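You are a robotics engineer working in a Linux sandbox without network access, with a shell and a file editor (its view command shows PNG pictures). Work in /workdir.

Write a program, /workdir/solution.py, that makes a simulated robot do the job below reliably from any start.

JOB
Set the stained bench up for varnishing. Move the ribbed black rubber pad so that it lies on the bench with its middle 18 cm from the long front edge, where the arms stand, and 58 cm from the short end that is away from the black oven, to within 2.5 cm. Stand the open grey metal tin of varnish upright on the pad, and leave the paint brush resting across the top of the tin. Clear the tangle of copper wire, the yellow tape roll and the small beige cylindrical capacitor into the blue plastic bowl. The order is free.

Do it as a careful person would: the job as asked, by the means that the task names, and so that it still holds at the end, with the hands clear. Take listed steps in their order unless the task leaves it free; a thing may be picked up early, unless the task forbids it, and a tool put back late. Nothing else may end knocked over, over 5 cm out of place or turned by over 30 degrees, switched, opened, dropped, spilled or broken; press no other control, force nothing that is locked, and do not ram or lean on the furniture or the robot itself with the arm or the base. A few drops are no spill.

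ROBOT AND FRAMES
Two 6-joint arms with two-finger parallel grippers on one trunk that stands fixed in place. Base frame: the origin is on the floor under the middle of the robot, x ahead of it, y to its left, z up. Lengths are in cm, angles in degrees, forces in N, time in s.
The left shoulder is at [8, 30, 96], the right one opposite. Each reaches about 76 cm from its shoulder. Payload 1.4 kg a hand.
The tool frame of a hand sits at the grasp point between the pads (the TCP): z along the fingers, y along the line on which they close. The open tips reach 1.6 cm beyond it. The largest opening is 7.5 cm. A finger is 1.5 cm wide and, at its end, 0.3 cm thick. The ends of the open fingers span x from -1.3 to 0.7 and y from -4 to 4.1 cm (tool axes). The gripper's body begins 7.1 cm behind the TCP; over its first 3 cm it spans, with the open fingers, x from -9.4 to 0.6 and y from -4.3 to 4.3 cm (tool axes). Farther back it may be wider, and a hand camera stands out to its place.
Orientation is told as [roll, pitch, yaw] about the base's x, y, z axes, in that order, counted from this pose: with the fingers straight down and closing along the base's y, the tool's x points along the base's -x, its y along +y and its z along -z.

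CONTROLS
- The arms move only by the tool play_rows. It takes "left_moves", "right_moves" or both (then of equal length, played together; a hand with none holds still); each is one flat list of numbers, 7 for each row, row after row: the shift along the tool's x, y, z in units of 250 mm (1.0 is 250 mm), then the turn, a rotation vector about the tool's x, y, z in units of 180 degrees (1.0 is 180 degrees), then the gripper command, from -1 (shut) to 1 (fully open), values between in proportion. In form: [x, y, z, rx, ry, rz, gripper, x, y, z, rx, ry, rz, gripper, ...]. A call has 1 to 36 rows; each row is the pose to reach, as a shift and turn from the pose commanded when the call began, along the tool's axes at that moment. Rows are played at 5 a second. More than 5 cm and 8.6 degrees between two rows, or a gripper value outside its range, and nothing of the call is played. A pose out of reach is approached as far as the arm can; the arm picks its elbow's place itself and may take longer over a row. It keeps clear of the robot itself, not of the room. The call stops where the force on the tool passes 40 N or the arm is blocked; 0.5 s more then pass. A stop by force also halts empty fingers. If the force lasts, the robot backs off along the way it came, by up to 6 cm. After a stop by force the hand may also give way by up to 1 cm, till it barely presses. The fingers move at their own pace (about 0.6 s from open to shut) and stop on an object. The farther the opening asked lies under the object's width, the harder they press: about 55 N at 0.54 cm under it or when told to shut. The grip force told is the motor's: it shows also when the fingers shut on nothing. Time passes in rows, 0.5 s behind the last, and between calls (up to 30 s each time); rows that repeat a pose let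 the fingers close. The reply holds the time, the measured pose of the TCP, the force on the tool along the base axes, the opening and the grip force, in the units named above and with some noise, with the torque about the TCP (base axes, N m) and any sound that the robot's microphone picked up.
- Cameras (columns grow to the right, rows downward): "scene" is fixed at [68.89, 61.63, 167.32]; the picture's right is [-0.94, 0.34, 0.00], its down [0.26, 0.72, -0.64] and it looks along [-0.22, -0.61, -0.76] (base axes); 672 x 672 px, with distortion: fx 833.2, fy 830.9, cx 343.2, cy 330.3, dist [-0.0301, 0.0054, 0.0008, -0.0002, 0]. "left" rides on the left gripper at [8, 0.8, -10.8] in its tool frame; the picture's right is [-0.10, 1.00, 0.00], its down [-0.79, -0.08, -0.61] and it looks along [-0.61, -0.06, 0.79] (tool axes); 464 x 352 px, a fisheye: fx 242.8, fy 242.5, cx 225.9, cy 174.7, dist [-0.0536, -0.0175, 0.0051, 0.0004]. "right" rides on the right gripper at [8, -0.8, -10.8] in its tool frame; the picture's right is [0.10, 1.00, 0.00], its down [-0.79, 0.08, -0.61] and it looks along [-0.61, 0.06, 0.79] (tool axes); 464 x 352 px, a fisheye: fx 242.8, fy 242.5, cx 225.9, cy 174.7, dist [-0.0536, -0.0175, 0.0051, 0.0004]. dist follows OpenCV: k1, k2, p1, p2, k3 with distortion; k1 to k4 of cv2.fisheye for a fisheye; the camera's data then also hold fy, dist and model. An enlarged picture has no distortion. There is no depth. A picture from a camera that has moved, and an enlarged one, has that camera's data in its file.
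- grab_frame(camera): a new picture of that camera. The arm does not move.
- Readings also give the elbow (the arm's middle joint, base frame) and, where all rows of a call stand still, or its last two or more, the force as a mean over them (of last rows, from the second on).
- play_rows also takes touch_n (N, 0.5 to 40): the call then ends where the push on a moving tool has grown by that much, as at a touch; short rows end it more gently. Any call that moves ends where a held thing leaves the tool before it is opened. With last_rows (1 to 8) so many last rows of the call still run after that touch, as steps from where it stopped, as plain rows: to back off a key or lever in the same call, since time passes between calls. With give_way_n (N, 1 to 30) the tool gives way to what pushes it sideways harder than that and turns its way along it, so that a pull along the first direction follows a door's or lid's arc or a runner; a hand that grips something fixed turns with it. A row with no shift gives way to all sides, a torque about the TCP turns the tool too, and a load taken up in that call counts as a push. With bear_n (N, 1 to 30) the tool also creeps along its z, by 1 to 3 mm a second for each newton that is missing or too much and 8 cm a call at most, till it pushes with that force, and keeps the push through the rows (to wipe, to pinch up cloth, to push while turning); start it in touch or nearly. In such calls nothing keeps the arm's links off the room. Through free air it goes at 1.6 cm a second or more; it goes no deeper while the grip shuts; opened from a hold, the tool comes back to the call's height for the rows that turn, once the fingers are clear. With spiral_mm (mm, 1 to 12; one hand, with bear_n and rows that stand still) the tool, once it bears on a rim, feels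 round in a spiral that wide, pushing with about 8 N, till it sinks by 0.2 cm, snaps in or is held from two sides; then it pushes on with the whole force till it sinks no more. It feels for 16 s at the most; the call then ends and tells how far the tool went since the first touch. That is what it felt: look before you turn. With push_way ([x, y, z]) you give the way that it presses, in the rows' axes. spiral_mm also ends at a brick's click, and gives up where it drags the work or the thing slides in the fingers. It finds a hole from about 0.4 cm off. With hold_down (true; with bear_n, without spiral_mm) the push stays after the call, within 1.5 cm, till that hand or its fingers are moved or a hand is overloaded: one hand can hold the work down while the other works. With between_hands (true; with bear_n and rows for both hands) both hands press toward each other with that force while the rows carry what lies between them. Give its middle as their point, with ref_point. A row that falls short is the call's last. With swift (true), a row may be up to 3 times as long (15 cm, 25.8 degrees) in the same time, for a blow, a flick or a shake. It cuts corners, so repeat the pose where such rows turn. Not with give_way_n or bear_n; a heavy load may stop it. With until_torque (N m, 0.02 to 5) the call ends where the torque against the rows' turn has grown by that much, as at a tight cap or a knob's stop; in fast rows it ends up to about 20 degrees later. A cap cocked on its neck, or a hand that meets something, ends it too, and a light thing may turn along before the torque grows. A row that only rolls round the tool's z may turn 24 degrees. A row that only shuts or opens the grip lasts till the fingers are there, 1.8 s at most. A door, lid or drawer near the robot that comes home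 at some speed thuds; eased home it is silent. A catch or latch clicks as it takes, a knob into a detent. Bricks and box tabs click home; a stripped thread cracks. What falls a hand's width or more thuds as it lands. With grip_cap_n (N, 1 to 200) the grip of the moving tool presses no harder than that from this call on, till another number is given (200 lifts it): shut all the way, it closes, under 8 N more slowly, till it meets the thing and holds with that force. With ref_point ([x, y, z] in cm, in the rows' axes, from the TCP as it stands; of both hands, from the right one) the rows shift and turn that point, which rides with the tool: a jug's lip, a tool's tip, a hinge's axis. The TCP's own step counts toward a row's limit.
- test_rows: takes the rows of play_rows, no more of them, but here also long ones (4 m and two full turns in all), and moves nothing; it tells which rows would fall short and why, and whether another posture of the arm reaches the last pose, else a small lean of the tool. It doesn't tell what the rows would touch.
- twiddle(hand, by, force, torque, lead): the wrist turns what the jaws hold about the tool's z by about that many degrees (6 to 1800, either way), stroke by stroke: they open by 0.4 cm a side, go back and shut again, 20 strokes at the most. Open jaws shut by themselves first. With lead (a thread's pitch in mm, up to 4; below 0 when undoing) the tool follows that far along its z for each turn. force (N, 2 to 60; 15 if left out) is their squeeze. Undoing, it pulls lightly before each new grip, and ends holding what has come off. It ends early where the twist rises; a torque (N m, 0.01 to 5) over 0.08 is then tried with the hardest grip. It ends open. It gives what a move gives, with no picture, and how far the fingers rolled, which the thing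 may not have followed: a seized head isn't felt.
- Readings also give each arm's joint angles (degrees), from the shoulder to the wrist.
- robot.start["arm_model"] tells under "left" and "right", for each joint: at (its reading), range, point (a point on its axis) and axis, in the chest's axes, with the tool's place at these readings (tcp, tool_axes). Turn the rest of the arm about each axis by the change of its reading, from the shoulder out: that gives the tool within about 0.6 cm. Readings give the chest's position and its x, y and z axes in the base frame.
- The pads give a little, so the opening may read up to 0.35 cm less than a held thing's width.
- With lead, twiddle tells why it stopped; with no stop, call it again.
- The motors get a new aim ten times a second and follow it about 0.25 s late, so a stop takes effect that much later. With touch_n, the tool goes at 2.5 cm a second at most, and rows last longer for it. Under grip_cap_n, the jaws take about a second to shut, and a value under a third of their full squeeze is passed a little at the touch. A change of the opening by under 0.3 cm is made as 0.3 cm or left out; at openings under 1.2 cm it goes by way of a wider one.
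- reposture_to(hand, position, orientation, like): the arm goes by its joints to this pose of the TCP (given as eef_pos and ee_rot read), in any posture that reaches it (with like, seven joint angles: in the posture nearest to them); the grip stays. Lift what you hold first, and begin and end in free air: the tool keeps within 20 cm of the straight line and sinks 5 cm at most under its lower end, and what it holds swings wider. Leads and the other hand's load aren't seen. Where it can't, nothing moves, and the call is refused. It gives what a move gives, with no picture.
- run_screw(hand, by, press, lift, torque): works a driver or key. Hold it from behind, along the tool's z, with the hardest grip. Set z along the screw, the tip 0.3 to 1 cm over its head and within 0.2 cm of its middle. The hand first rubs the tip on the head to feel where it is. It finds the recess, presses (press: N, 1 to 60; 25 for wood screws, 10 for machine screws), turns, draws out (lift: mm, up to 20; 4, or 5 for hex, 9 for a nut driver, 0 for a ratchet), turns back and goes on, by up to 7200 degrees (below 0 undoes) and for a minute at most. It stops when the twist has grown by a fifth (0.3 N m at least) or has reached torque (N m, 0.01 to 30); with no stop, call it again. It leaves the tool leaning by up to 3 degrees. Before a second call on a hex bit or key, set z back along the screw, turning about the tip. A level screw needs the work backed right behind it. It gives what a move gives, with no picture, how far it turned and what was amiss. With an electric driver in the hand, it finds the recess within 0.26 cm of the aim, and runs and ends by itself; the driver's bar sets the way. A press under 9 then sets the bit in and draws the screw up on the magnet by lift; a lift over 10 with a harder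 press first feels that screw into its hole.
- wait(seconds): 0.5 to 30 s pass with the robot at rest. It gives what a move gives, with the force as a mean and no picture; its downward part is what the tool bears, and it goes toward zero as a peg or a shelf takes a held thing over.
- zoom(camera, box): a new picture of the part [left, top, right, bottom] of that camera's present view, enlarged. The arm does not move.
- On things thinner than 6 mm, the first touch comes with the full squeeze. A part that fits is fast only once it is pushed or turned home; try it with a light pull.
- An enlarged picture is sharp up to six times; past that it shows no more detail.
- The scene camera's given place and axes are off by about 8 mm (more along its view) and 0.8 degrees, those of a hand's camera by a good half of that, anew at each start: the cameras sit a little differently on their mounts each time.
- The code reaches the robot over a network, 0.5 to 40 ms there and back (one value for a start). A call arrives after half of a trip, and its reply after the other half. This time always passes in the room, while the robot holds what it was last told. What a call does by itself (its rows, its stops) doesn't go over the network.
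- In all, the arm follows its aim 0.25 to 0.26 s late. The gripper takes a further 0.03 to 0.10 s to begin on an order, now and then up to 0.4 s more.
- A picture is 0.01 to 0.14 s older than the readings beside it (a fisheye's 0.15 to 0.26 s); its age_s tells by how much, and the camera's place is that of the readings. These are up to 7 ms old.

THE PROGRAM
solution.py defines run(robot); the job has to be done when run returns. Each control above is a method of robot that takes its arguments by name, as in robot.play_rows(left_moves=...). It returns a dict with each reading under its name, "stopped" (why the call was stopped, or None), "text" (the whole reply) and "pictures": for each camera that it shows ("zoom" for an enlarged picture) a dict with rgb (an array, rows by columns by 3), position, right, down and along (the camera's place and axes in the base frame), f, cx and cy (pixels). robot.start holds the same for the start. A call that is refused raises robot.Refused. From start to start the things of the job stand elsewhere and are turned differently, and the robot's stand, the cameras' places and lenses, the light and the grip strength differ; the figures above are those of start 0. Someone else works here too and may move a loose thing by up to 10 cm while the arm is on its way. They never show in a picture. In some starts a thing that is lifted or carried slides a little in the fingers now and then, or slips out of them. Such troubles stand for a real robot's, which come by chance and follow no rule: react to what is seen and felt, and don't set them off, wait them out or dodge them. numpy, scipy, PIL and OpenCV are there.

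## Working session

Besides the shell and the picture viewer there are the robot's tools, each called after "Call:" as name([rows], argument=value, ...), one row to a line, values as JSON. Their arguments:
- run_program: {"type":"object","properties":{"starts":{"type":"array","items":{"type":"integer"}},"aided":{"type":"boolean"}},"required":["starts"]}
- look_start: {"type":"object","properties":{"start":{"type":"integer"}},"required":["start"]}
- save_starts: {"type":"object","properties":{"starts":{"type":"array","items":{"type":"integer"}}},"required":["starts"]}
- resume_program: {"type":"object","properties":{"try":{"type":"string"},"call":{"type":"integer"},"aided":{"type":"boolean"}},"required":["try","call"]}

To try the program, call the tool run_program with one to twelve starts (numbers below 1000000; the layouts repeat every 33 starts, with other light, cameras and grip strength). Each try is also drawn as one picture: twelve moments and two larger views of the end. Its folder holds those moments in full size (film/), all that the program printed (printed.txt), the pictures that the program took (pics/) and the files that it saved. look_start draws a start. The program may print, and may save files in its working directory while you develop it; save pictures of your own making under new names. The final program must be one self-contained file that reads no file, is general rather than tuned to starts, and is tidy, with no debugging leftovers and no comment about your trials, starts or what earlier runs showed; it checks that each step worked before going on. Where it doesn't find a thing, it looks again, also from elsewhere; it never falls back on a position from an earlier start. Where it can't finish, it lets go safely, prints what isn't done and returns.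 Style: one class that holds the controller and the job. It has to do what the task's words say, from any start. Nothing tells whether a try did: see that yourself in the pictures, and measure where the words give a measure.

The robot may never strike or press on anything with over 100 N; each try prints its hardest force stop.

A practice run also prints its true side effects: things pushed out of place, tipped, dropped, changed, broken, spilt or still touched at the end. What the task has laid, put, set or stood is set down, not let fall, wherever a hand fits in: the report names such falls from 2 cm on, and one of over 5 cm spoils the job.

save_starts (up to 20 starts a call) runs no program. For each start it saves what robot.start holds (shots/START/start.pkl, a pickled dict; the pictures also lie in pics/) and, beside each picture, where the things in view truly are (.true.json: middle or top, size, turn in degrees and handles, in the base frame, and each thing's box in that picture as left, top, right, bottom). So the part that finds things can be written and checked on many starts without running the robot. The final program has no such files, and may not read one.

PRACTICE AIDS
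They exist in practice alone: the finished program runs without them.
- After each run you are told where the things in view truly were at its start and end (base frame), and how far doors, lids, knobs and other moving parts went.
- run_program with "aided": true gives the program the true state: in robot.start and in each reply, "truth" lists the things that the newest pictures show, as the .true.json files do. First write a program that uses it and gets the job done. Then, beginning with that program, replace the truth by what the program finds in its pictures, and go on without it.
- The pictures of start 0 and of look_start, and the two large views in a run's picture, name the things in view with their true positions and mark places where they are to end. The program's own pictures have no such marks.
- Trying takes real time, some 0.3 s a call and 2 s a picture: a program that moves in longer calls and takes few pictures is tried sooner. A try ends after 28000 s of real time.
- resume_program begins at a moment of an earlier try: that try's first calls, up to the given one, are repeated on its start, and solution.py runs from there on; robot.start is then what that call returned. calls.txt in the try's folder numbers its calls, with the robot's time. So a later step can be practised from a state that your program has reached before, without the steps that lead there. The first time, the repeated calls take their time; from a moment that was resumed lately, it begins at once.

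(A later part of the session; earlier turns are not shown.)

```bash
cd /workdir; cat src/a_head.py
```

```text
"""Sets the stained bench up for varnishing.

The scene camera's picture of the bench top serves as a map. Every hand picture is matched to that map, which tells
where the hand truly is. Things are found by fitting their outlines to the pictures. Grips, places and routes are
chosen from many candidates by reach and clearance. Lengths are in cm, angles in radians, poses are 4 x 4 matrices.
"""
import itertools

import cv2
import numpy as np
from scipy.optimize import least_squares
from scipy.spatial.transform import Rotation

TOP = 90.0  # height of the bench top
GOAL_DEPTH, GOAL_ALONG, GOAL_TOLERANCE = 18.0, 58.0, 2.5
SCRAP = ("tape", "wad", "capacitor")
SIDES = {"left": 1, "right": -1}
DEG = np.pi / 180


# ---------------------------------------------------------------------------------------------------------- geometry

def shift(x, y=None, z=None):
    """Translations, from vectors or from their three components."""
    p = np.asarray(x, float) if y is None else np.stack(np.broadcast_arrays(x, y, z), -1)
    T = np.broadcast_to(np.eye(4), p.shape[:-1] + (4, 4)).copy()
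    T[..., :3, 3] = p
    return T


def spin(axis, angle):
    """Rotations about the x (0), y (1) or z (2) axis."""
    T = shift(np.zeros(np.shape(angle) + (3,)))
    i, j = (axis + 1) % 3, (axis + 2) % 3
    T[..., i, i] = T[..., j, j] = np.cos(angle)
    T[..., j, i], T[..., i, j] = np.sin(angle), -np.sin(angle)
    return T


def nudge(T, step):
    """T shifted by step[:3] and turned about its own origin by the rotation vector step[3:], in outer axes."""
    step = np.asarray(step, float)
    turn = Rotation.from_rotvec(step[..., 3:].reshape(-1, 3)).as_matrix().reshape(step.shape[:-1] + (3, 3))
    out = shift(T[..., :3, 3] + step[..., :3])
    out[..., :3, :3] = turn @ T[..., :3, :3]
    return out


def between(A, B):
    """The step that nudges A to B."""
    turn = B[..., :3, :3] @ np.swapaxes(A[..., :3, :3], -1, -2)
    vector = Rotation.from_matrix(turn.reshape(-1, 3, 3)).as_rotvec().reshape(turn.shape[:-1])
    return np.concatenate([B[..., :3, 3] - A[..., :3, 3], vector], -1)


def apply(T, points):
    return points @ np.swapaxes(T[..., :3, :3], -1, -2) + T[..., None, :3, 3]


def norm(v):
    return np.sqrt(np.einsum("...i,...i", v, v))


def unit(v):
    return v / (norm(v)[..., None] + 1e-9)


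def grid(*axes):
    """All combinations of the given values, one per row."""
    return np.stack(np.meshgrid(*axes, indexing="ij"), -1).reshape(-1, len(axes)).astype(float)


def along(corners, spacing):
    """Evenly spread points on a polyline, and its direction at each."""
    corners = np.asarray(corners, float)
    steps = np.diff(corners, axis=0)
    length = np.r_[0, np.cumsum(norm(steps))]
    count = max(1, round(length[-1] / spacing))
    at = (np.arange(count) + 0.5) * length[-1] / count
    i = np.searchsorted(length, at) - 1
    return corners[i] + unit(steps)[i] * (at - length[i])[:, None], unit(steps)[i]


def box_distance(points, middle, half):
    out = np.abs(points - np.float32(middle)) - np.float32(half)
    return norm(np.maximum(out, 0)) + np.minimum(out.max(-1), 0)


def heading(T):
    return np.arctan2(T[1, 0], T[0, 0])


def tilt(T):
    return np.arccos(np.clip(T[..., 2, 2], -1, 1))


inverse = np.linalg.inv


# ----------------------------------------------------------------------------------------------------------- the arms

UPPER_ARM, FOREARM, WRIST, ELBOW_ZERO = 26.4, 25.23, 7.36, 13.76 * DEG
WRIST_TO_TCP = np.array([4.44, 0, 16.67])
JOINT_LOW = np.array([-145, -88, 2, -88, -88, -118]) * DEG
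JOINT_HIGH = np.array([145, 118, 175, 88, 88, 118]) * DEG
FOLDED = np.array([-15, 85, 60]) * DEG  # shoulder, elbow and wrist with the hand high and drawn in
OPEN = 7.5


def arm_base(side):
    return np.array([6.0, 30.0 * SIDES[side], 96.0])


def forward(side, q):
    """The tool's pose at the joint angles q, and the places of shoulder, elbow and both wrist joints."""
    swing, shoulder, elbow, pitch, yaw, roll = np.moveaxis(q, -1, 0)
    lean = np.stack([0 * swing, shoulder, shoulder + elbow - ELBOW_ZERO, shoulder + elbow + pitch], -1)
    links = np.array([0, UPPER_ARM, FOREARM, WRIST])
    out, up = 2 + np.cumsum(links * np.sin(lean), -1), np.cumsum(links * np.cos(lean), -1)
    places = arm_base(side) + np.stack([out * np.cos(swing)[..., None], out * np.sin(swing)[..., None], up], -1)
    turn = spin(2, swing) @ spin(1, lean[..., 3]) @ spin(0, yaw) @ spin(2, roll)
    return shift(places[..., 3, :]) @ turn @ shift(WRIST_TO_TCP), places


def solve(side, T):
    """The joint angles for a tool pose, and roughly how many cm the arm has to spare there."""
    wrist = T[..., :3, 3] - T[..., :3, :3] @ WRIST_TO_TCP - arm_base(side)
    swing = np.arctan2(wrist[..., 1], wrist[..., 0])
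    M = spin(2, -swing) @ T
    lean = (np.arctan2(M[..., 0, 2], M[..., 2, 2]) + np.pi / 4) % (2 * np.pi) - np.pi / 4
    out, up = norm(wrist[..., :2]) - 2 - WRIST * np.sin(lean), wrist[..., 2] - WRIST * np.cos(lean)
    bend = np.arccos(np.clip((out ** 2 + up ** 2 - UPPER_ARM ** 2 - FOREARM ** 2) / (2 * UPPER_ARM * FOREARM), -1, 1))
    shoulder = np.arctan2(out, up) - np.arctan2(FOREARM * np.sin(bend), UPPER_ARM + FOREARM * np.cos(bend))
    q = np.stack([swing, shoulder, bend + ELBOW_ZERO, lean - shoulder - bend - ELBOW_ZERO,
                  -np.arcsin(np.clip(M[..., 1, 2], -1, 1)), np.arctan2(M[..., 1, 0], M[..., 1, 1])], -1)
    joint_room = np.minimum(q - JOINT_LOW, JOINT_HIGH - q).min(-1) / DEG * 0.3
    return q, np.minimum(joint_room, UPPER_ARM + FOREARM - np.hypot(out, up))


def pointing(turn, lean, roll=0.0):
    """Fingers down, leaning away from the camera about their closing line, which slopes by roll."""
    return spin(2, turn) @ spin(0, roll) @ spin(1, np.pi - np.asarray(lean))


def hand_parts(opening):
    """Points on both fingers, on the gripper's body and on the camera with its stalk, in tool axes."""
    tip = [(0.6, 0, 1.6), (-0.5, 0, 1.6), (0.6, 0.3, 1.6), (-0.5, 0.3, 1.6)]
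    edges = [[(0.6, 0, 1.6), (0.7, 0, -6.5)],
             [(0.6, 0.3, 1.6), (0.7, 0.7, -0.6), (0.7, 2.4, -5.2), (0.7, 2.4, -7)],
             [(-0.5, 0, 1.6), (-2.3, 0, -0.6), (-5.6, 0, -3.8), (-9.4, 0, -5.2)],
             [(-0.5, 0.3, 1.6), (-2.3, 0.7, -0.6), (-4, 2.4, -5.2), (-9.4, 1.6, -5.4)]]
    finger = np.vstack([tip] + [along(edge, 1.2)[0] for edge in edges]) + [0, opening / 2, 0]
    plate = along([(0.7, 4.5, -7), (0.7, -4.5, -7), (-9.7, -4.5, -7), (-9.7, 4.5, -7), (0.7, 4.5, -7)], 1.4)[0]
    body = np.vstack([plate, grid([-9.7, 0.7], [-4.5, 4.5], [-7, -8.5]), grid([-8, -1.4], [-2.4, 2.4], [-12, -17])])
    stalk = along([(-1, 0, -12.2), (8, 0, -11.8)], 1.5)[0]
    lens = [(x, y, z) for x, z in ((7.2, -11.4), (8.9, -10.2), (10.3, -11.8), (8.6, -13.1)) for y in (-2, 0, 2)]
    return finger, finger * [1, -1, 1], body, np.vstack([stalk + [0.4, 0, 0.4], lens])


# --------------------------------------------------------------------------------------------------------- the things

# Colours as ranges of (log brightness, log red/green, log green/blue), relative to the bench's wood.
PAINTS = {
    "wood": ((-0.55, -0.10, -0.14), (0.45, 0.12, 0.16)),
    "blue": ((-2.2, -1.6, -1.3), (0.0, -0.35, -0.35)),
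    "yellow": ((-1.3, -0.15, 0.5), (0.2, 0.08, 2.0)),
    "black": ((-3.0, -0.22, -0.30), (-0.85, 0.0, 0.02)),
    "bristle": ((-3.0, -0.12, -0.25), (-0.75, 0.12, 0.08)),
    "steel": ((-1.2, -0.22, -0.45), (0.5, 0.0, -0.06)),
    "handle": ((-0.7, 0.03, 0.03), (0.15, 0.25, 0.30)),
    "tin": ((-1.6, -0.14, -0.18), (0.3, 0.05, 0.12)),
    "beige": ((-0.8, -0.10, -0.09), (0.15, -0.01, 0.08)),
    "copper": ((-1.6, 0.14, -0.02), (0.1, 0.8, 0.6)),
}
PAINT_INDEX = {name: i for i, name in enumerate(PAINTS)}
PAINT_LOW, PAINT_HIGH = np.float32(list(PAINTS.values())).transpose(1, 0, 2)
PAINT_SLACK = np.float32([0.25, 0.05, 0.07])
OUTLINE, CREASE, FACE = 0, 1, 2
UP = np.array([0.0, 0.0, 1.0])


def marks(points, tangents, normals, other_normals, paint, kind=OUTLINE):
    """Samples of a model: on an edge between two faces with the given normals, or (FACE) inside its outline."""
    columns = np.broadcast_arrays(*(np.atleast_2d(c) for c in (points, tangents, normals, other_normals)))
    return np.hstack(columns + type(columns)([np.tile([PAINT_INDEX[paint], kind], (len(columns[0]), 1))]))


def lathe(profile, facets, paint):
    """Marks of a round body whose side runs through the (radius, height) pairs, from the bottom up."""
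    profile = np.array([(0, profile[0][1])] + profile + [(0, profile[-1][1])], float)
    normals = unit(np.diff(profile, axis=0))[:, ::-1] * [1, -1]
    angles, half = np.arange(facets) * 2 * np.pi / facets, np.pi / facets

    def ring(pair, extra=0.0):
        return np.c_[pair[0] * np.cos(angles + extra), pair[0] * np.sin(angles + extra), np.full(facets, pair[1])]

    last = len(profile) - 2
    rows = [marks(ring(profile[i]), ring((1, 0), np.pi / 2), ring(normals[i - 1]), ring(normals[i]), paint,
                  CREASE if i == last else OUTLINE) for i in range(1, last + 1)]
    for i in range(1, last):
        for point, way in zip(*along(profile[i:i + 2], 2 * half * profile[:, 0].max())):
            rows.append(marks(ring(point), ring(way), ring(normals[i], -half), ring(normals[i], half), paint))
    return np.vstack(rows)


def slab(outline, low, high, paint, spacing=0.9):
    """Marks of a flat body along a part of its outline, which runs anticlockwise."""
    points, ways = along(np.c_[outline, np.zeros(len(outline))], spacing)
    out = np.cross(ways, UP)
    return np.vstack([marks(points + low * UP, ways, -UP, out, paint), marks(points + high * UP, ways, out, UP, paint)])


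def faces(points, paint):
    return marks(points, UP, UP, UP, paint, FACE)


def both_sides(half):
    """An anticlockwise outline from its half at negative y."""
    return half + [(x, -y) for x, y in reversed(half)]


def finger_marks():
    edge = [(-1.9, 3.75, -0.4), (-1.3, 3.75, 0.45), (-0.4, 3.75, 1.55), (0.55, 3.75, 1.58), (0.6, 3.95, 1.6),
            (0.6, 4.07, 1.4), (0.6, 4.43, -0.6), (0.6, 4.95, -2.0)]
    points, ways = along(edge, 0.15)
    out = unit(points - [0.3, 3.9, 0.2])
    return np.vstack([marks(points * m, ways * m, out * m, np.array([1.0, 0, 0]), "black", CREASE)
                      for m in ([1, 1, 1], [1, -1, 1])])


def lying(rows, radius, length):
    """The marks of a round body, laid on its side along x."""
    T = shift(-length / 2, 0, radius) @ spin(1, np.pi / 2)
    turned = (rows[:, 3:12].reshape(-1, 3) @ T[:3, :3].T).reshape(-1, 9)
    return np.hstack([apply(T, rows[:, :3]), turned, rows[:, 12:]])


BOWL_FLOOR, BOWL_SIDE = 0.4, [(3.9, 0.0), (6.5, 3.6), (7.35, 8.0)]
PAD_HEIGHT, TIN_HEIGHT, TIN_WALL, BRUSH_BALANCE = 1.4, 7.5, 4.35, 2.2
HANDLE = [(-11, 0), (-10.5, -0.95), (-9.5, -1.4), (-8, -1.55), (-6, -1.4), (-3, -1.0), (-2, -1.15), (0, -2.0),
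          (2.2, -2.45)]
TAPE_MARKS = lathe([(2.0, 0), (2.0, 1.8)], 20, "yellow")
CAPACITOR_MARKS = np.vstack([lathe([(1.4, 0), (1.4, 4.8)], 16, "beige"), faces(grid([0], [0], range(1, 5)), "beige")])

# Each shape stands on its own z = 0. Its marks are fitted to pictures; a fit counts from the score "sure" on. "turns"
# is the angle after which it looks the same. Its boxes, drums and shell are what the hand keeps clear of.
SHAPES = {
    "bowl": dict(marks=lathe(BOWL_SIDE, 36, "blue"), turns=0, step=1.2, sure=0.5, shell=[(0, 0.2)] + BOWL_SIDE),
    "tin": dict(marks=lathe([(4.4, 0), (4.5, TIN_HEIGHT)], 32, "tin"), turns=0, step=0.7, sure=0.5,
                shell=[(TIN_WALL, 0), (TIN_WALL, TIN_HEIGHT - 0.15)], drums=[(TIN_WALL, 4.0)]),
    "pad": dict(marks=np.vstack([slab(both_sides([(-6, 0), (-6, -2.7), (-5.7, -3), (5.7, -3), (6, -2.7), (6, 0)]),
                                      0.2, 1.1, "black"), faces(grid([-4, -2, 0, 2, 4], [-1.5, 1.5], [1]), "black")]),
                turns=180, step=1.0, sure=0.55, boxes=[((0, 0, 0.7), (6, 3, 0.7))]),
    "brush": dict(marks=np.vstack([slab(both_sides(HANDLE[::-1])[::-1], 0.55, 1.1, "handle", 1.3),
                                   slab([(2.2, -2.5), (5.8, -2.5)], 0.4, 1.3, "steel"),
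                                   slab([(5.8, 2.5), (2.2, 2.5)], 0.4, 1.3, "steel"),
                                   slab([(5.8, -2.55), (11, -2.55), (11, 2.55), (5.8, 2.55)], 0.3, 1.3, "bristle"),
                                   marks(grid([5.8], range(-2, 3), [1.6]), (0, 1, 0), (-1, 0, 0), UP, "bristle", CREASE),
                                   marks(grid([2.2], range(-2, 3), [1.6]), (0, 1, 0), (-1, 0, 0), UP, "steel", CREASE),
                                   faces(grid([-8, -6, -4, -2, 0], [0], [1]), "handle")]),
                  turns=360, step=1.0, sure=0.48,
                  boxes=[((-6.3, 0, 0.85), (4.7, 1.55, 0.85)), ((4.7, 0, 0.85), (6.3, 2.55, 0.85))]),
    "tape": dict(marks=TAPE_MARKS, turns=0, step=0.5, sure=0.5, drums=[(2.0, 1.8)]),
    "tape on edge": dict(marks=lying(TAPE_MARKS, 2.0, 1.8), turns=180, step=0.5, sure=0.55,
                         boxes=[((0, 0, 2), (0.9, 2, 2))]),
    "capacitor": dict(marks=CAPACITOR_MARKS, turns=0, step=0.4, sure=0.45, drums=[(1.4, 5.5)]),
    "capacitor lying": dict(marks=lying(CAPACITOR_MARKS, 1.4, 4.8), turns=180, step=0.5, sure=0.5,
                            boxes=[((0, 0, 1.4), (2.9, 1.4, 1.4))]),
    "wad": dict(marks=slab([(1.5 * np.cos(a), 1.05 * np.sin(a)) for a in np.linspace(0, 2 * np.pi, 17)], 0.3, 0.8,
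                           "copper", 0.5), turns=180, step=0.5, sure=0.3, boxes=[((0, 0, 0.55), (1.6, 1.1, 0.55))]),
    "fingers": dict(marks=finger_marks(), turns=0, step=0.3, sure=0.4),
}
# The shapes that each thing can take, in the order in which the things are looked for.
THINGS = {"bowl": ["bowl"], "tape": ["tape", "tape on edge"], "tin": ["tin"], "pad": ["pad"], "brush": ["brush"],
          "wad": ["wad"], "capacitor": ["capacitor", "capacitor lying"]}


def distance_to(shape, T, points):
    """The signed distance of points from a shape at the pose T."""
    shape = SHAPES[shape]
    local = (points - np.float32(T[:3, 3])) @ np.float32(T[:3, :3])
    section = np.stack([norm(local[..., :2]), local[..., 2]], -1)
    found = [box_distance(local, middle, half) for middle, half in shape.get("boxes", [])]
    found += [box_distance(section, (0, high / 2), (radius, high / 2)) for radius, high in shape.get("drums", [])]
    for a, b in itertools.pairwise(np.float32(shape.get("shell", []))):
        part = np.clip((section - a) @ (b - a) / ((b - a) @ (b - a)), 0, 1)
        found.append(norm(section - a - part[..., None] * (b - a)) - 0.15)
    return np.min(found, axis=0)


def grips(shape):
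    """Ways to take a shape: tool poses in its own axes, the opening to come with, the width held, and a cost."""
    turns, leans = np.arange(0, 360, 10) * DEG, np.arange(-20, 58, 3) * DEG
    if shape == "tin":
        turn, lean, wall = grid(turns, np.arange(0, 72, 3) * DEG, [-1, 1]).T
        deep = np.interp(lean, [30 * DEG, 70 * DEG], [2.2, 1.5])
        middle = shift(0, wall * TIN_WALL, 0) @ shift(0.3 * deep * np.tan(lean), 0, 0)
        T = spin(2, turn) @ middle @ pointing(0, lean) @ shift(-0.1, 0, -1.1)
        return with_tips_at(T, 0.3, TIN_HEIGHT - deep), 3.6 + 0 * lean, 0.3 + 0 * lean, 0 * lean
    both, quarter = [0, np.pi], np.arange(4) * np.pi / 2
    # Each spot: place along x, ways to turn the hand, slopes of its closing line, width, height of the tips, cost.
    spots = {
        "pad": [(x, both, [0], 6.0, 0.25, 0.04 * x * x) for x in (-4.5, -3, -1.5, 0, 1.5, 3, 4.5)],
        "brush": [(x, both, [-12, -6, 0, 6, 12], width, 0.45, cost)
                  for x, width, cost in ((3.4, 5.0, 0), (-3.5, 2.1, 0.8), (-5.5, 2.7, 1.0), (-8, 3.1, 1.6))],
        "tape": [(0, turns, [-8, 0, 8], 4.0, 0.25, 0)],
        "tape on edge": [(0, quarter[1::2], [-10, 0, 10], 1.8, 1.5, 0)],
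        "capacitor": [(0, turns, [-10, 0, 10], 2.8, 2.4, 0)],
        "capacitor lying": [(0, both, [-20, -10, 0, 10, 20], 2.8, 0.4, 0)],
        "wad": [(0, quarter[::2], [-8, 0, 8], 2.2, 0.15, 0), (0, quarter[1::2], [-8, 0, 8], 3.2, 0.15, 0.3),
                (0, turns, [0], 2.8, 0.15, 0.8)],
    }[shape]
    found = []
    for x, ways, slopes, width, tips, cost in spots:
        turn, lean, roll = grid(ways, leans, np.array(slopes) * DEG).T
        opening = min(OPEN, width + 2.8)
        T = shift(x, 0, 0) @ pointing(turn, lean, roll) @ shift(-0.1, 0, -1.1)
        found.append((with_tips_at(T, opening, tips), opening + 0 * lean, width + 0 * lean, cost + 8 * np.abs(roll)))
    return tuple(np.concatenate(column) for column in zip(*found))


def with_tips_at(T, opening, height):
    tips = grid([-0.5, 0.6], [-opening / 2, opening / 2], [1.6])
    return shift(0, 0, height - apply(T, tips)[..., 2].min(-1)) @ T


# ----------------------------------------------------------------------------------------------------------- pictures

def make_view(picture):
    """A picture with its lens and its camera's pose."""
    pose = shift(picture["position"])
    axes = np.array([picture["right"], picture["down"], picture["along"]], float).T
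    pose[:3, :3] = Rotation.from_matrix(axes).as_matrix()
    return dict(rgb=np.asarray(picture["rgb"]), pose=pose, model=picture.get("model"), dist=picture.get("dist"),
                f=np.array([picture["f"], picture.get("fy", picture["f"])]), c=np.array([picture["cx"], picture["cy"]]))


def lens(view, points):
    """The pixels of points that are given in the camera's axes."""
    k, flat = view["dist"], points[..., :2]
    if view["model"] == "fisheye":
        radius = norm(flat) + 1e-9
        angle = np.minimum(np.arctan2(radius, points[..., 2]), 1.35)
        flat = flat * (angle * np.polyval([*k[::-1], 1], angle ** 2) / radius)[..., None]
    else:
        flat = flat / np.maximum(points[..., 2:], 0.5)
        if view["model"] == "radial":
            square = np.minimum(norm(flat) ** 2, 1.5)[..., None]
            skew = np.array([k[3], k[2]])
            flat = flat * (np.polyval([k[4], k[1], k[0], 1], square) + 2 * (flat @ skew)[..., None]) + skew * square
    return flat * view["f"] + view["c"]


def project(view, points):
    return lens(view, (points - view["pose"][:3, 3]) @ view["pose"][:3, :3])


def rays(view, pixels):
    """The directions of pixels in the camera's axes."""
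    matrix = np.array([[view["f"][0], 0, view["c"][0]], [0, view["f"][1], view["c"][1]], [0, 0, 1]])
    undistort = cv2.fisheye.undistortPoints if view["model"] == "fisheye" else cv2.undistortPoints
    flat = undistort(np.reshape(pixels, (-1, 1, 2)).astype(float), matrix, view["dist"])[:, 0]
    return unit(np.c_[flat, np.ones(len(flat))]).reshape(np.shape(pixels)[:-1] + (3,))


def on_bench(pose, directions):
    """Where directions from a camera meet the plane of the bench top."""
    directions = directions @ pose[:3, :3].T
    return pose[:3, 3] + directions * ((TOP - pose[2, 3]) / np.minimum(directions[..., 2:], -1e-3))


def pixel_grid(height, width):
    return np.stack(np.meshgrid(np.arange(width), np.arange(height)), -1).astype(np.float32)


def sample(image, pixels, mode=cv2.INTER_LINEAR):
    """The image's values at any array of pixels; zero outside it."""
    flat = np.float32(pixels).reshape(-1, 2)
    count = len(flat)
    flat = np.concatenate([flat, np.zeros((2048 - count % 2048, 2), np.float32)]).reshape(-1, 2048, 2)
    values = cv2.remap(image, flat, None, mode).reshape((-1,) + image.shape[2:])
    return values[:count].reshape(pixels.shape[:-1] + image.shape[2:])


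def blur(image, sigma):
    return cv2.GaussianBlur(image, (0, 0), sigma)


def band_pass(image, valid, fine, coarse):
    valid = valid.astype(np.float32)
    low, high = (blur(image * valid, s) / (blur(valid, s) + 1e-4) for s in (coarse, fine))
    return (high - low) * valid


def tones(rgb):
    """Log brightness, log red/green and log green/blue of each pixel."""
    red, green, blue = cv2.split(np.log(rgb.astype(np.float32) + 8))
    return cv2.merge([(red + green + blue) / 3, red - green, green - blue])


def likeness(colours, paint):
    """How well colours suit a paint (given by its index), from 0 to 1."""
    excess = np.maximum(np.maximum(PAINT_LOW[paint] - colours, colours - PAINT_HIGH[paint]), 0) / PAINT_SLACK
    return np.exp(-np.einsum("...i,...i", excess, excess))


def tangle(view):
    """How much each spot looks like a tangle of copper wire: reddish, with thin light and dark lines."""
    if "tangle" not in view:
        light, kernel = view["colours"][..., 0], cv2.getStructuringElement(cv2.MORPH_ELLIPSE, (7, 7))
        bright, dark = (blur(cv2.morphologyEx(light, op, kernel), 3) for op in (cv2.MORPH_TOPHAT, cv2.MORPH_BLACKHAT))
        ridges = np.sqrt(np.maximum(bright * dark, 0))
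        reddish = blur(likeness(view["colours"], PAINT_INDEX["copper"]), 2.5)
        view["tangle"] = np.clip((ridges - 0.05) / 0.15, 0, 1.3) * np.clip(1.6 * reddish, 0, 1)
    return view["tangle"]


def evidence(shape, poses, view, spread):
    """For each pose of a shape: the share of its marks that a view confirms, and the share that it can see."""
    rows = np.float32(SHAPES[shape]["marks"])
    points, tangents, normals, others = rows[:, :12].reshape(-1, 4, 3).transpose(1, 0, 2)
    paint, kind = rows[:, 12].astype(int), rows[:, 13]
    local = np.float32(inverse(view["pose"]) @ poses)
    eye = -np.einsum("nji,nj->ni", local[:, :3, :3], local[:, :3, 3])
    front, other = (eye @ n.T > np.sum(n * points, 1) for n in (normals, others))
    active = (front != other) | (front & (kind == CREASE)) | (kind == FACE)
    i, j = np.nonzero(active)
    sight = points[j] - eye[i]
    distance = norm(sight)
    across = unit(np.cross(tangents[j], sight))
    across *= (np.sign(np.sum(across * normals[j], 1)) * (kind[j] != FACE)
               * np.maximum(spread, 1.2 * distance / np.float32(view["f"][0])))[:, None]
    sight, across = (np.einsum("nij,nj->ni", local[i, :3, :3], v) for v in (sight, across))
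    inner, outer = lens(view, sight - across), lens(view, sight + across)
    seen = np.minimum(*(sample(view["free"], p, cv2.INTER_NEAREST) for p in (inner, outer))) > distance
    if shape == "wad":
        value = sample(tangle(view), inner) - sample(tangle(view), outer)
    else:
        inside, outside = sample(view["colours"], inner), sample(view["colours"], outer)
        contrast = norm((inside - outside) * np.float32([1, 2, 2]))
        value = likeness(inside, paint[j]) * np.where(kind[j] == FACE, 0.7, contrast / (contrast + 0.12))
    count = active.sum(1) + 1e-6
    return np.bincount(i, value * seen, len(poses)) / count, np.bincount(i, seen, len(poses)) / count


def score(shape, poses, views, spread):
    """How well the views bear out each pose of a shape; sharp views count most, and a mostly hidden pose fails."""
    if len(poses) > 4000:
        return np.concatenate([score(shape, part, views, spread) for part in np.array_split(poses, len(poses) // 2000)])
    spread = max(spread, 0.45) if shape == "wad" else spread
    confirmed = seen = best = 0
    for view in views:
        sharpness = view["f"][0] / norm(poses[:, :3, 3] - view["pose"][:3, 3])
        weight = np.minimum(1, sharpness / (20 if shape == "wad" else 12)) ** 2
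        share, visible = evidence(shape, poses, view, spread)
        confirmed, seen = confirmed + weight * share, seen + weight * visible
        best = np.maximum(best, weight * (visible > 0))
    return confirmed / np.maximum(seen, 0.6 * best + 0.05)


def refine(shape, pose, views, scatter, rng, pull=0.0):
    """The best pose near the given one, and its score. scatter tells how far each of the six freedoms may go."""
    scatter = np.array(scatter, float)
    mean, cover = np.zeros(6), np.eye(6)
    reach = min(scatter[:3].max(), 1.5 * SHAPES[shape]["step"])
    for spread in np.maximum(reach * 0.75 ** np.arange(12), 0.1):
        draws = np.vstack([mean, rng.multivariate_normal(mean, cover, 160)])
        rating = score(shape, nudge(pose, draws * scatter), views, spread) - pull * np.sum(draws ** 2, 1)
        best = draws[np.argsort(-rating)[:20]]
        cover = 0.7 * (best - mean).T @ (best - mean) / len(best) + 0.15 * cover + 1e-5 * np.eye(6)
        mean = best.mean(0)
    pose = nudge(pose, mean * scatter)
    return pose, score(shape, pose[None], views, 0.14)[0]


def straight_edge(points, normals, way, slack):
    """The longest straight line through edge points whose outward normal is within slack of the direction way."""
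    best = np.zeros(len(points), bool)
    for angle in way + np.arange(-slack, slack + 1e-6, 0.5 * DEG):
        normal = np.array([np.cos(angle), np.sin(angle)])
        suits, offsets = normals @ normal > 0.9, points @ normal
        if suits.sum() > best.sum():
            counts, bounds = np.histogram(offsets[suits], np.arange(-200, 200, 0.3))
            near = suits & (np.abs(offsets - bounds[np.argmax(np.convolve(counts, [1, 1, 1], "same"))] - 0.15) < 0.45)
            best = near if near.sum() > best.sum() else best
    return points[best]
```

```bash
cd /workdir; cat dev/vis.py dev/kin.py dev/core.py; cat dev/tab.py; python3 dev/tab.py
```

```text
import numpy as np, cv2
from scipy.optimize import least_squares
from core import rotv,logm
H=90.0
def view(p):
    R=np.array([p['right'],p['down'],p['along']],float);u,_,vt=np.linalg.svd(R)
    return dict(rgb=np.asarray(p['rgb']),C=np.array(p['position'],float),R=u@vt,f=np.array([p['f'],p.get('fy',p['f'])]),c=np.array([p['cx'],p['cy']]),dist=p.get('dist'),model=p.get('model'))
def project(v,X):
    c=(X-v['C'])@v['R'].T;x,y,z=c[...,0],c[...,1],c[...,2]
    if v['model']=='fisheye':
        r=np.hypot(x,y)+1e-9;t=np.arctan2(r,z);t=np.minimum(t,1.35);t2=t*t;k=v['dist']
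        s=t*(1+t2*(k[0]+t2*(k[1]+t2*(k[2]+t2*k[3]))))/r;x,y=x*s,y*s
    else:
        z=np.maximum(z,1e-3);x,y=x/z,y/z
        if v['model']=='radial':
            k=v['dist'];r2=np.minimum(x*x+y*y,1.5);s=1+r2*(k[0]+r2*(k[1]+r2*k[4]))
            x,y=x*s+2*k[2]*x*y+k[3]*(r2+2*x*x),y*s+k[2]*(r2+2*y*y)+2*k[3]*x*y
    return np.stack([x,y],-1)*v['f']+v['c']
def rays(v,uv):
    "camera-frame unit rays"
    uv=np.asarray(uv,float);K=np.array([[v['f'][0],0,v['c'][0]],[0,v['f'][1],v['c'][1]],[0,0,1]]);f=uv.reshape(-1,1,2)
    if v['model']=='fisheye': n=cv2.fisheye.undistortPoints(f,K,v['dist'])
    else: n=cv2.undistortPoints(f,K,v['dist'])
    n=np.c_[n[:,0],np.ones(len(n))];return (n/np.linalg.norm(n,axis=1)[:,None]).reshape(uv.shape[:-1]+(3,))
def hit(v,d,z=H):
    d=d@v['R'];return v['C']+d*((z-v['C'][2])/d[...,2])[...,None]
def ground(v,uv,z=H): return hit(v,rays(v,uv),z)
def ortho(v,box,res,z=H,img=None,mask=None):
    xs=np.arange(box[0],box[2],res);ys=np.arange(box[1],box[3],res)
    X=np.stack(list(np.meshgrid(xs,ys))+[np.full((len(ys),len(xs)),z)],-1)
    uv=project(v,X).astype(np.float32);img=v['rgb'] if img is None else img
    out=cv2.remap(img,uv,None,cv2.INTER_LINEAR)
    m=np.ones(img.shape[:2],np.uint8) if mask is None else mask
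    return out,cv2.remap(m,uv,None,cv2.INTER_NEAREST)>0
def moved(v,x):
    return dict(v,C=v['C']+x[:3],R=v['R']@rotv(x[3:6]).T)
def grey(rgb): 
    f=rgb.astype(np.float32);return np.log(0.2*f[...,0]+0.4*f[...,1]+0.4*f[...,2]+20)
def blur(a,s): return cv2.GaussianBlur(a,(0,0),s)
def band(g,m,s0,s1):
    m=m.astype(np.float32);return (blur(g*m,s0)/(blur(m,s0)+1e-4)-blur(g*m,s1)/(blur(m,s1)+1e-4))*m
_rc={}
def allrays(v):
    k=(tuple(v['f']),tuple(v['c']))
    if k not in _rc:
        h,w=v['rgb'].shape[:2];_rc[k]=rays(v,np.stack(np.meshgrid(np.arange(w),np.arange(h)),-1)).astype(np.float32)
    return _rc[k]
def render(v,M):
    d=allrays(v)@v['R'].astype(np.float32);t=(H-v['C'][2])/np.minimum(d[...,2],-1e-3)
    X=v['C'][:2]+d[...,:2]*t[...,None];uv=((X-M['box'][:2])/M['res']).astype(np.float32)
    g=cv2.remap(cv2.resize(M['g'],None,fx=1,fy=1),cv2.resize(uv,None,fx=2,fy=2),None,cv2.INTER_LINEAR)
    g=cv2.resize(g,None,fx=.5,fy=.5,interpolation=cv2.INTER_AREA)
    m=(cv2.remap(M['m'].astype(np.uint8),uv,None,cv2.INTER_NEAREST)>0)&(d[...,2]<-0.3)
    return g,m,X
def match(v,M,reach,free,half=11):
    g,m,X=render(v,M);m&=free
    A=band(g,m,0.9,5);B=band(grey(v['rgb']),free,0.9,5)
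    k=cv2.erode(m.astype(np.uint8),np.ones((half+4,)*2,np.uint8));k[:half+1]=k[-half-1:]=0;k[:,:half+1]=k[:,-half-1:]=0
    pts=cv2.goodFeaturesToTrack(A,220,0.002,10,mask=k,blockSize=7)
    if pts is None: return np.zeros((0,3)),np.zeros((0,2))
    Bp=np.pad(B,reach+half);P=[];U=[]
    for x,y in pts[:,0].astype(int):
        s=cv2.matchTemplate(Bp[y:y+2*(reach+half)+1,x:x+2*(reach+half)+1],A[y-half:y+half+1,x-half:x+half+1],cv2.TM_CCOEFF_NORMED)
        _,b,_,(i,j)=cv2.minMaxLoc(s)
        if b<0.6 or not(0<i<2*reach and 0<j<2*reach): continue
        dx=(s[j,i-1]-s[j,i+1])/(2*(s[j,i-1]+s[j,i+1]-2*b)-1e-9);dy=(s[j-1,i]-s[j+1,i])/(2*(s[j-1,i]+s[j+1,i]-2*b)-1e-9)
        P.append([*X[y,x],H]);U.append([x+i-reach+dx,y+j-reach+dy])
    return np.array(P).reshape(-1,3),np.array(U).reshape(-1,2)
def register(v0,M,free):
    x=np.zeros(6);rng=np.random.default_rng(0)
    for it,reach in enumerate((45,10,4)):
        v=moved(v0,x);P,U=match(v,M,reach,free)
        if len(P)<8: return None
        if it==0:
            a=rays(v,U)@v['R'];b=P-v['C'];b/=np.linalg.norm(b,axis=1)[:,None];best=None
            for _ in range(300):
                k=rng.choice(len(P),2,replace=False);u,_,vt=np.linalg.svd(b[k].T@a[k]+np.outer(np.cross(*b[k]),np.cross(*a[k])));Q=u@vt
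                ok=np.linalg.norm(a@Q.T-b,axis=1)<0.025
                if best is None or ok.sum()>best[0].sum(): best=ok,Q
            P,U=P[best[0]],U[best[0]];x[3:]=logm(best[1])
        f=lambda x:np.r_[(project(moved(v0,x),P)-U).ravel()/0.5,x[:3]/3,x[3:]/0.15]
        x=least_squares(f,x,loss='cauchy',f_scale=3 if it==0 else 1.2,x_scale=[1,1,1,.03,.03,.03]).x
    e=np.linalg.norm(project(moved(v0,x),P)-U,axis=1);ok=e<1.2
    return x,P[ok],U[ok],np.sqrt(np.mean(e[ok]**2)),len(P)
def freemask(v):
    m=np.ones(v['rgb'].shape[:2],np.uint8);m[(allrays(v)[...,2]<np.cos(np.radians(58)))]=0
    for poly in ([(160,140),(180,140),(185,260),(285,260),(280,140),(310,135),(400,240),(400,352),(50,352),(45,250)],):
        pass
    cv2.fillPoly(m,[np.array([(140,138),(182,145),(184,255),(270,255),(274,145),(310,135),(400,240),(400,352),(45,352),(45,250)])],0)
    return m>0
def makemap(Z,box,res=0.08):
    acc=0;w=0
    for z in Z:
        g=grey(z['rgb']);g=g-blur(g,60)
        o,m=ortho(z,box,res,img=g);m=cv2.erode(m.astype(np.uint8),np.ones((3,3)))>0;acc=acc+o*m;w=w+m
    return dict(g=(acc/np.maximum(w,1)).astype(np.float32),m=cv2.morphologyEx((w>0).astype(np.uint8),cv2.MORPH_CLOSE,np.ones((7,7)))>0,box=np.array(box,float),res=res)
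import numpy as np,pickle,json,cv2
from scipy.spatial.transform import Rotation as Rot
def rotv(v): return cv2.Rodrigues(np.asarray(v,float))[0]
R0=np.diag([-1.,1,-1])
def R_of(rpy): return Rot.from_euler('xyz',rpy,degrees=True).as_matrix()@R0
class Arm:
    def __init__(s,start,side):
        m=start['arm_model'][side]; k=[0,1,3,4,5,6]
        s.at=np.radians(m['at'])[k]; s.rng=np.radians(m['range'])[k]
        s.pt=np.array(m['point'])[k]+start['chest position']; s.ax=np.array(m['axis'])[k]
        s.ax/=np.linalg.norm(s.ax,axis=1)[:,None]
        s.tcp=np.array(m['tcp'])+start['chest position']; s.R=np.array(m['tool_axes']).T
    def fk(s,q):
        R=np.eye(3);t=np.zeros(3);P=[];A=[]
        for i in range(6):
            p=R@s.pt[i]+t;a=R@s.ax[i];P.append(p);A.append(a)
            Q=rotv(a*(q[i]-s.at[i]));R=Q@R;t=Q@(t-p)+p
        return R@s.tcp+t,R@s.R,np.array(P),np.array(A)
    def ik(s,p,R,q=None):
        q=s.at.copy() if q is None else q.copy()
        for it in range(60):
            p1,R1,P,A=s.fk(q)
            e=np.r_[p-p1,20*cv2.Rodrigues(R@R1.T)[0].ravel()]
            if np.linalg.norm(e)<0.02: return q,True
            J=np.vstack([np.cross(A,p1-P).T,20*A.T])
            d=J.T@np.linalg.solve(J@J.T+1.0*np.eye(6),e)
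            d*=min(1,0.4/np.abs(d).max())
            q=np.clip(q+d,s.rng[:,0],s.rng[:,1])
        return q,False
def load(i): return pickle.load(open(f'/workdir/shots/{i}/start.pkl','rb'))
def truth(i):
    T={}
    for c in ['scene','left','right']:
        for t in json.load(open(f'/workdir/shots/{i}/pics/000_{c}.true.json'))['things']: T.setdefault(t['name'],t)
    return T
def proj(p,X):
    X=np.atleast_2d(X)-p['position'];c=X@np.array([p['right'],p['down'],p['along']]).T
    K=np.array([[p['f'],0,p['cx']],[0,p.get('fy',p['f']),p['cy']],[0,0,1]])
    if p.get('model')=='fisheye': return cv2.fisheye.projectPoints(c[:,None],np.zeros(3),np.zeros(3),K,p['dist'])[0][:,0]
    return cv2.projectPoints(c,np.zeros(3),np.zeros(3),K,p.get('dist',np.zeros(5)))[0][:,0]
import numpy as np, cv2, pickle, time
from scipy.spatial.transform import Rotation as Rot
DOWN=np.diag([-1.,1,-1])
def R_of(rpy): return Rot.from_euler('xyz',rpy,degrees=True).as_matrix()@DOWN
def rotv(v): return Rot.from_rotvec(v).as_matrix()
def logm(R): return Rot.from_matrix(R).as_rotvec()
def spin(axis,a):
    a=np.asarray(a,float);c,s=np.cos(a),np.sin(a);R=np.zeros(a.shape+(3,3));i,j=(axis+1)%3,(axis+2)%3
    R[...,axis,axis]=1;R[...,i,i]=R[...,j,j]=c;R[...,j,i]=s;R[...,i,j]=-s
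    return R
L1,L2,L3,C4=26.4,25.23,7.36,np.radians(13.76)
WR=np.array([4.44,0,16.67])
LO=np.radians([-145,-88,2,-88,-88,-118]);HI=np.radians([145,118,175,88,88,118])
BASE={'left':np.array([6,30,96.]),'right':np.array([6,-30,96.])}
def fk(side,q):
    q=np.asarray(q);az,a,b,c,t,r=np.moveaxis(q,-1,0)
    ang=np.stack([a,a+b-C4,a+b+c],-1);L=np.array([L1,L2,L3])
    rr=2+np.cumsum(L*np.sin(ang),-1);zz=np.cumsum(L*np.cos(ang),-1)
    J=BASE[side]+np.stack([rr*np.cos(az)[...,None],rr*np.sin(az)[...,None],zz],-1)
    R=spin(2,az)@spin(1,a+b+c)@spin(0,t)@spin(2,r)
    return J[...,2,:]+R@WR,R,J
def ik(side,p,R):
    W=p-R@WR-BASE[side];az=np.arctan2(W[...,1],W[...,0])
    M=spin(2,-az)@R
    t=-np.arcsin(np.clip(M[...,1,2],-1,1));s=np.arctan2(M[...,0,2],M[...,2,2]);s=np.where(s<-np.pi/4,s+2*np.pi,s);r=np.arctan2(M[...,1,0],M[...,1,1])
    x=np.hypot(W[...,0],W[...,1])-2-L3*np.sin(s);z=W[...,2]-L3*np.cos(s)
    c=(x*x+z*z-L1*L1-L2*L2)/(2*L1*L2);b=np.arccos(np.clip(c,-1,1))
    a=np.arctan2(x,z)-np.arctan2(L2*np.sin(b),L1+L2*np.cos(b))
    q=np.stack([az,a,b+C4,s-a-b-C4,t,r],-1)
    m=np.minimum(q-LO,HI-q).min(-1)
    return q,np.where(np.abs(c)<1,m,-1)
def ori(az,pitch,yaw=0,lean=0): return spin(2,np.radians(az))@spin(1,np.radians(180-pitch))@spin(0,np.radians(lean))@spin(2,np.radians(yaw))
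class Ex:
    def __init__(s,robot): s.robot=robot;s.log=[];s.st=robot.start;s.g={'left':1,'right':1}
    def call(s,n,**k):
        r=getattr(s.robot,n)(**k);s.log.append((n,k,r))
        if 'left_eef_pos' in r: s.st=r
        for x in r:
            if 'out of reach' in x: print('   !',r[x])
        return r
    def pose(s,side): return np.array(s.st[side+'_eef_pos']),R_of(s.st[side+'_ee_rot'])
    def play(s,side,P,Rs,hold=1,**k):
        p0,R0=s.pose(side)
        rows=[np.r_[R0.T@(p-p0)/25,logm(R0.T@R)/np.pi,s.g[side]] for p,R in zip(P,Rs)];rows+=rows[-1:]*hold
        return s.call('play_rows',**{side+'_moves':np.ravel(rows).tolist()},**k)
    def goq(s,side,q):
        q0,_=ik(side,*s.pose(side));n=1
        while True:
            P,Rs,_=fk(side,q0+np.linspace(0,1,n+1)[:,None]*(q-q0))
            if np.linalg.norm(np.diff(P,axis=0),axis=1).max()<4.5 and np.degrees(np.linalg.norm(logm(Rs[:-1].transpose(0,2,1)@Rs[1:]),axis=1)).max()<8: break
            n+=1
        if n>22: s.goq(side,(q+q0)/2);return s.goq(side,q)
        r=s.play(side,P[1:],Rs[1:]);p,R=s.pose(side)
        print(side,np.degrees(q).round(),P[-1].round(1),'err',(p-P[-1]).round(2),np.degrees(logm(R@Rs[-1].T)).round(1),r[side+'_ft_force'],r['stopped'])
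    def go(s,side,p,R):
        q,m=ik(side,np.array(p,float),R)
        if m<0.03: print('unreach',p,np.degrees(q).round());return False
        s.goq(side,q);return True
    def line(s,side,p,R=None,step=2,**k):
        p0,R0=s.pose(side);R=R0 if R is None else R;w=logm(R0.T@R)
        n=int(max(np.linalg.norm(p-p0)/step,np.degrees(np.linalg.norm(w))/6))+1;t=np.arange(1,n+1)[:,None]/n
        return s.play(side,p0+t*(p-p0),R0@rotv(t*w),**k)
    def save(s): pickle.dump(s.log,open('log.pkl','wb'))
import pickle,json,sys,numpy as np
names=['copper wire wad','yellow tape roll','spent capacitor','rubber pad','varnish tin','paint brush','blue fan canopy']
for i in range(0,40):
    s=pickle.load(open(f'shots/{i}/start.pkl','rb'))
    T={}
    for c in ['scene','left','right']:
        for t in json.load(open(f'shots/{i}/pics/000_{c}.true.json'))['things']:
            T.setdefault(t['name'],t)
    b=T['varnishing bench top']['top']
    out=f"{i:2d} b{b[0]-31.9:5.1f},{b[1]+74.4:5.1f},{b[2]} z{s['left_eef_pos'][2]:.0f} |"
    for n in names:
        t=T.get(n) or (T.get('canopy blue') if 'canopy' in n else None)
        if t is None: out+=' ---- |';continue
        c=t.get('centre',t.get('top'))
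        out+=f"{c[0]:3.0f},{c[1]:4.0f}"+(f"@{t['yaw']:4.0f}" if n in('paint brush','rubber pad') else '')+'|'
    print(out)
 0 b 35.4, 59.4,90.0 z88 | 58, -10| 61,  -4| 40,  11| 60,   3@ 180| 63,  16| 47,  26@  78| 49, -25|
 1 b 30.4, 54.4,90.0 z103 | 40, -30| 40,  -9| 43,  13| 53,  -3@ 180| 66,  14| 53,  24@ -82| 63, -28|
 2 b 35.4, 59.4,90.0 z88 | 52,  -5| 37, -10| 40,  10| 80,   5@ 180| 50,   6| 46,  33@-150| 48, -24|
 3 b 35.4, 49.4,90.0 z89 | 41, -16| 46, -10| 48, -15| 59, -10@ 180| 69,  14| 49,  20@ -68| 73, -26|
 4 b 35.4, 69.4,90.0 z89 | 54,   2| 45,   7| 37,  20| 66,   6@ 180| 65,  33| 43,  41@  -8| 58, -16|
 5 b 30.4, 74.4,90.0 z103 | 42,   1| 37,  10| 32,  23| 55,  13@ 180| 70,  25| 54,  45@ -40| ---- |
 6 b 30.4, 64.4,90.0 z103 | 52,  -4| 34,   1| 40,  12| 74,   7@ 180| 59,  15| 45,  36@ -94| 60, -20|
 7 b 35.4, 44.4,90.0 z88 | 42, -41| 45, -16| 56, -15| 79, -20@ 180| 74,   3| 46,  14@-152| 59, -41|
 8 b 35.4, 69.4,90.0 z89 | 42,   9| 48,  14| 37,  21| 61,   8@ 180| 64,  26| 52,  30@  87| 55, -10|
 9 b 30.4, 44.4,90.0 z103 | 53, -25| 47,  -9| 35, -18| 65, -16@ 180| 60,  -4| 52,  14@-101| 50, -41|
10 b 35.4, 59.4,90.0 z89 | 54,  -9| 39,  -6| 45,   5| 66,  -5@ 180| 57,   9| 49,  33@-146| 51, -25|
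11 b 35.4, 69.4,90.0 z89 | 38,   0| 53,  12| 43,  15| 80,   8@ 180| 65,  22| 54,  41@ 168| 62,  -5|
12 b 40.4, 64.4,90.0 z88 | 46,  -1| 54,   6| 44,   4| 80,  14@ 180| 60,  24| 67,  36@  10| 74, -19|
13 b 30.4, 74.4,90.0 z103 | 44,   4| 38,  10| 34,  22| 62,   8@ 180| 59,  32| 39,  48@ -40| ---- |
14 b 30.4, 74.4,90.0 z103 | 44,  -2| 42,  14| 49,  24| 73,  19@ 180| 59,  29| 60,  49@ -88| 65,   4|
15 b 30.4, 54.4,90.0 z103 | 45,  -9| 36,  -6| 34,  14| 71,  -4@ 180| 70,  14| 48,  28@  59| 49, -31|
16 b 30.4, 64.4,90.0 z103 | 35, -13| 45,  -1| 50,  13| 59,   2@ 180| 64,  20| 37,  26@ -59| 62, -14|
17 b 30.4, 54.4,90.0 z103 | 35, -16| 53, -11| 48,  -8| 75,  -7@ 180| 45,   6| 42,  29@  35| 64, -28|
18 b 30.4, 24.4,90.0 z103 | 39, -52| 48, -36| 51, -24| 73, -40@ 180| 68, -24| 59,  -4@   9| 53, -50|
19 b 30.4, 54.4,90.0 z103 | 39, -29| 39,  -7| 38,  11| 70, -18@ 180| 66,   7| 50,  30@ 142| 51, -26|
20 b 35.4, 69.4,90.0 z88 | 46,   6| 46,  -8| 39,  14| 69,  12@ 180| 69,  25| 44,  37@  50| 61,  -8|
21 b 30.4, 49.4,90.0 z103 | 43, -36| 52,  -8| 45, -17| 68, -13@ 180| 62,   6| 44,  21@  81| 63, -33|
22 b 35.4, 54.4,90.0 z88 | 44, -22| 48,   3| 52,   9| 58, -12@ 180| 64,  22| 44,  20@  93| 58, -30|
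23 b 40.4,111.4,90.0 z103 | 56,  21| 53,  36| 35,  32| 61,  57@-135| 51,  65| 24,  57@ -22| 76,  33|
24 b 30.4, 74.4,90.0 z103 | 40,   7| 45,  -0| 53,  20| 71,  16@ 180| 64,  28| 38,  44@ -13| ---- |
25 b 35.4, 69.4,90.0 z89 | 42,  -1| 56,  13| 42,  11| 71,   3@ 180| 65,  22| 49,  35@ 105| 56, -16|
26 b 35.4, 49.4,90.0 z88 | 41, -27| 52, -12| 52,  -2| 67,  -7@ 180| 67,  13| 55,  24@  99| 70, -25|
27 b 30.4, 54.4,90.0 z103 | 53, -20| 42, -11| 43,  12| 61,  -7@ 180| 62,   5| 60,  19@  -1| 68, -28|
28 b 30.4, 54.4,90.0 z103 | 34, -12| 44, -17| 42,   4| 60,  -7@ 180| 69,   5| 49,  28@-143| 66, -30|
29 b 30.4, 64.4,90.0 z103 | 35, -21| 45,  -2| 50,  19| 64,   5@ 180| 67,  22| 37,  26@ 121| 52, -16|
30 b 35.4, 69.4,90.0 z89 | 52,   5| 38,  10| 38,  16| 81,  10@ 180| 57,  22| 57,  44@-125| 62, -11|
31 b 35.4, 69.4,90.0 z88 | 40,   3| 55,  16| 40,  17| 59,   9@ 180| 66,  23| 42,  37@ -29| 63, -11|
32 b 30.4, 84.4,90.0 z103 | 34,   4| 37,  27| 33,  22| 71,  12@ 180| 68,  39| 39,  40@  10| 52,   6|
33 b 35.4, 59.4,90.0 z88 | 58, -10| 61,  -4| 40,  11| 60,   3@ 180| 63,  16| 47,  26@  78| 49, -25|
34 b 30.4, 54.4,90.0 z103 | 40, -30| 40,  -9| 43,  13| 53,  -3@ 180| 66,  14| 53,  24@ -82| 63, -28|
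35 b 35.4, 59.4,90.0 z88 | 52,  -5| 37, -10| 40,  10| 80,   5@ 180| 50,   6| 46,  33@-150| 48, -24|
36 b 35.4, 49.4,90.0 z89 | 41, -16| 46, -10| 48, -15| 59, -10@ 180| 69,  14| 49,  20@ -68| 73, -26|
37 b 35.4, 69.4,90.0 z89 | 54,   2| 45,   7| 37,  20| 66,   6@ 180| 65,  33| 43,  41@  -8| 58, -16|
38 b 30.4, 74.4,90.0 z103 | 42,   1| 37,  10| 32,  23| 55,  13@ 180| 70,  25| 54,  45@ -40| ---- |
39 b 30.4, 64.4,90.0 z103 | 52,  -4| 34,   1| 40,  12| 74,   7@ 180| 59,  15| 45,  36@ -94| 60, -20|
```

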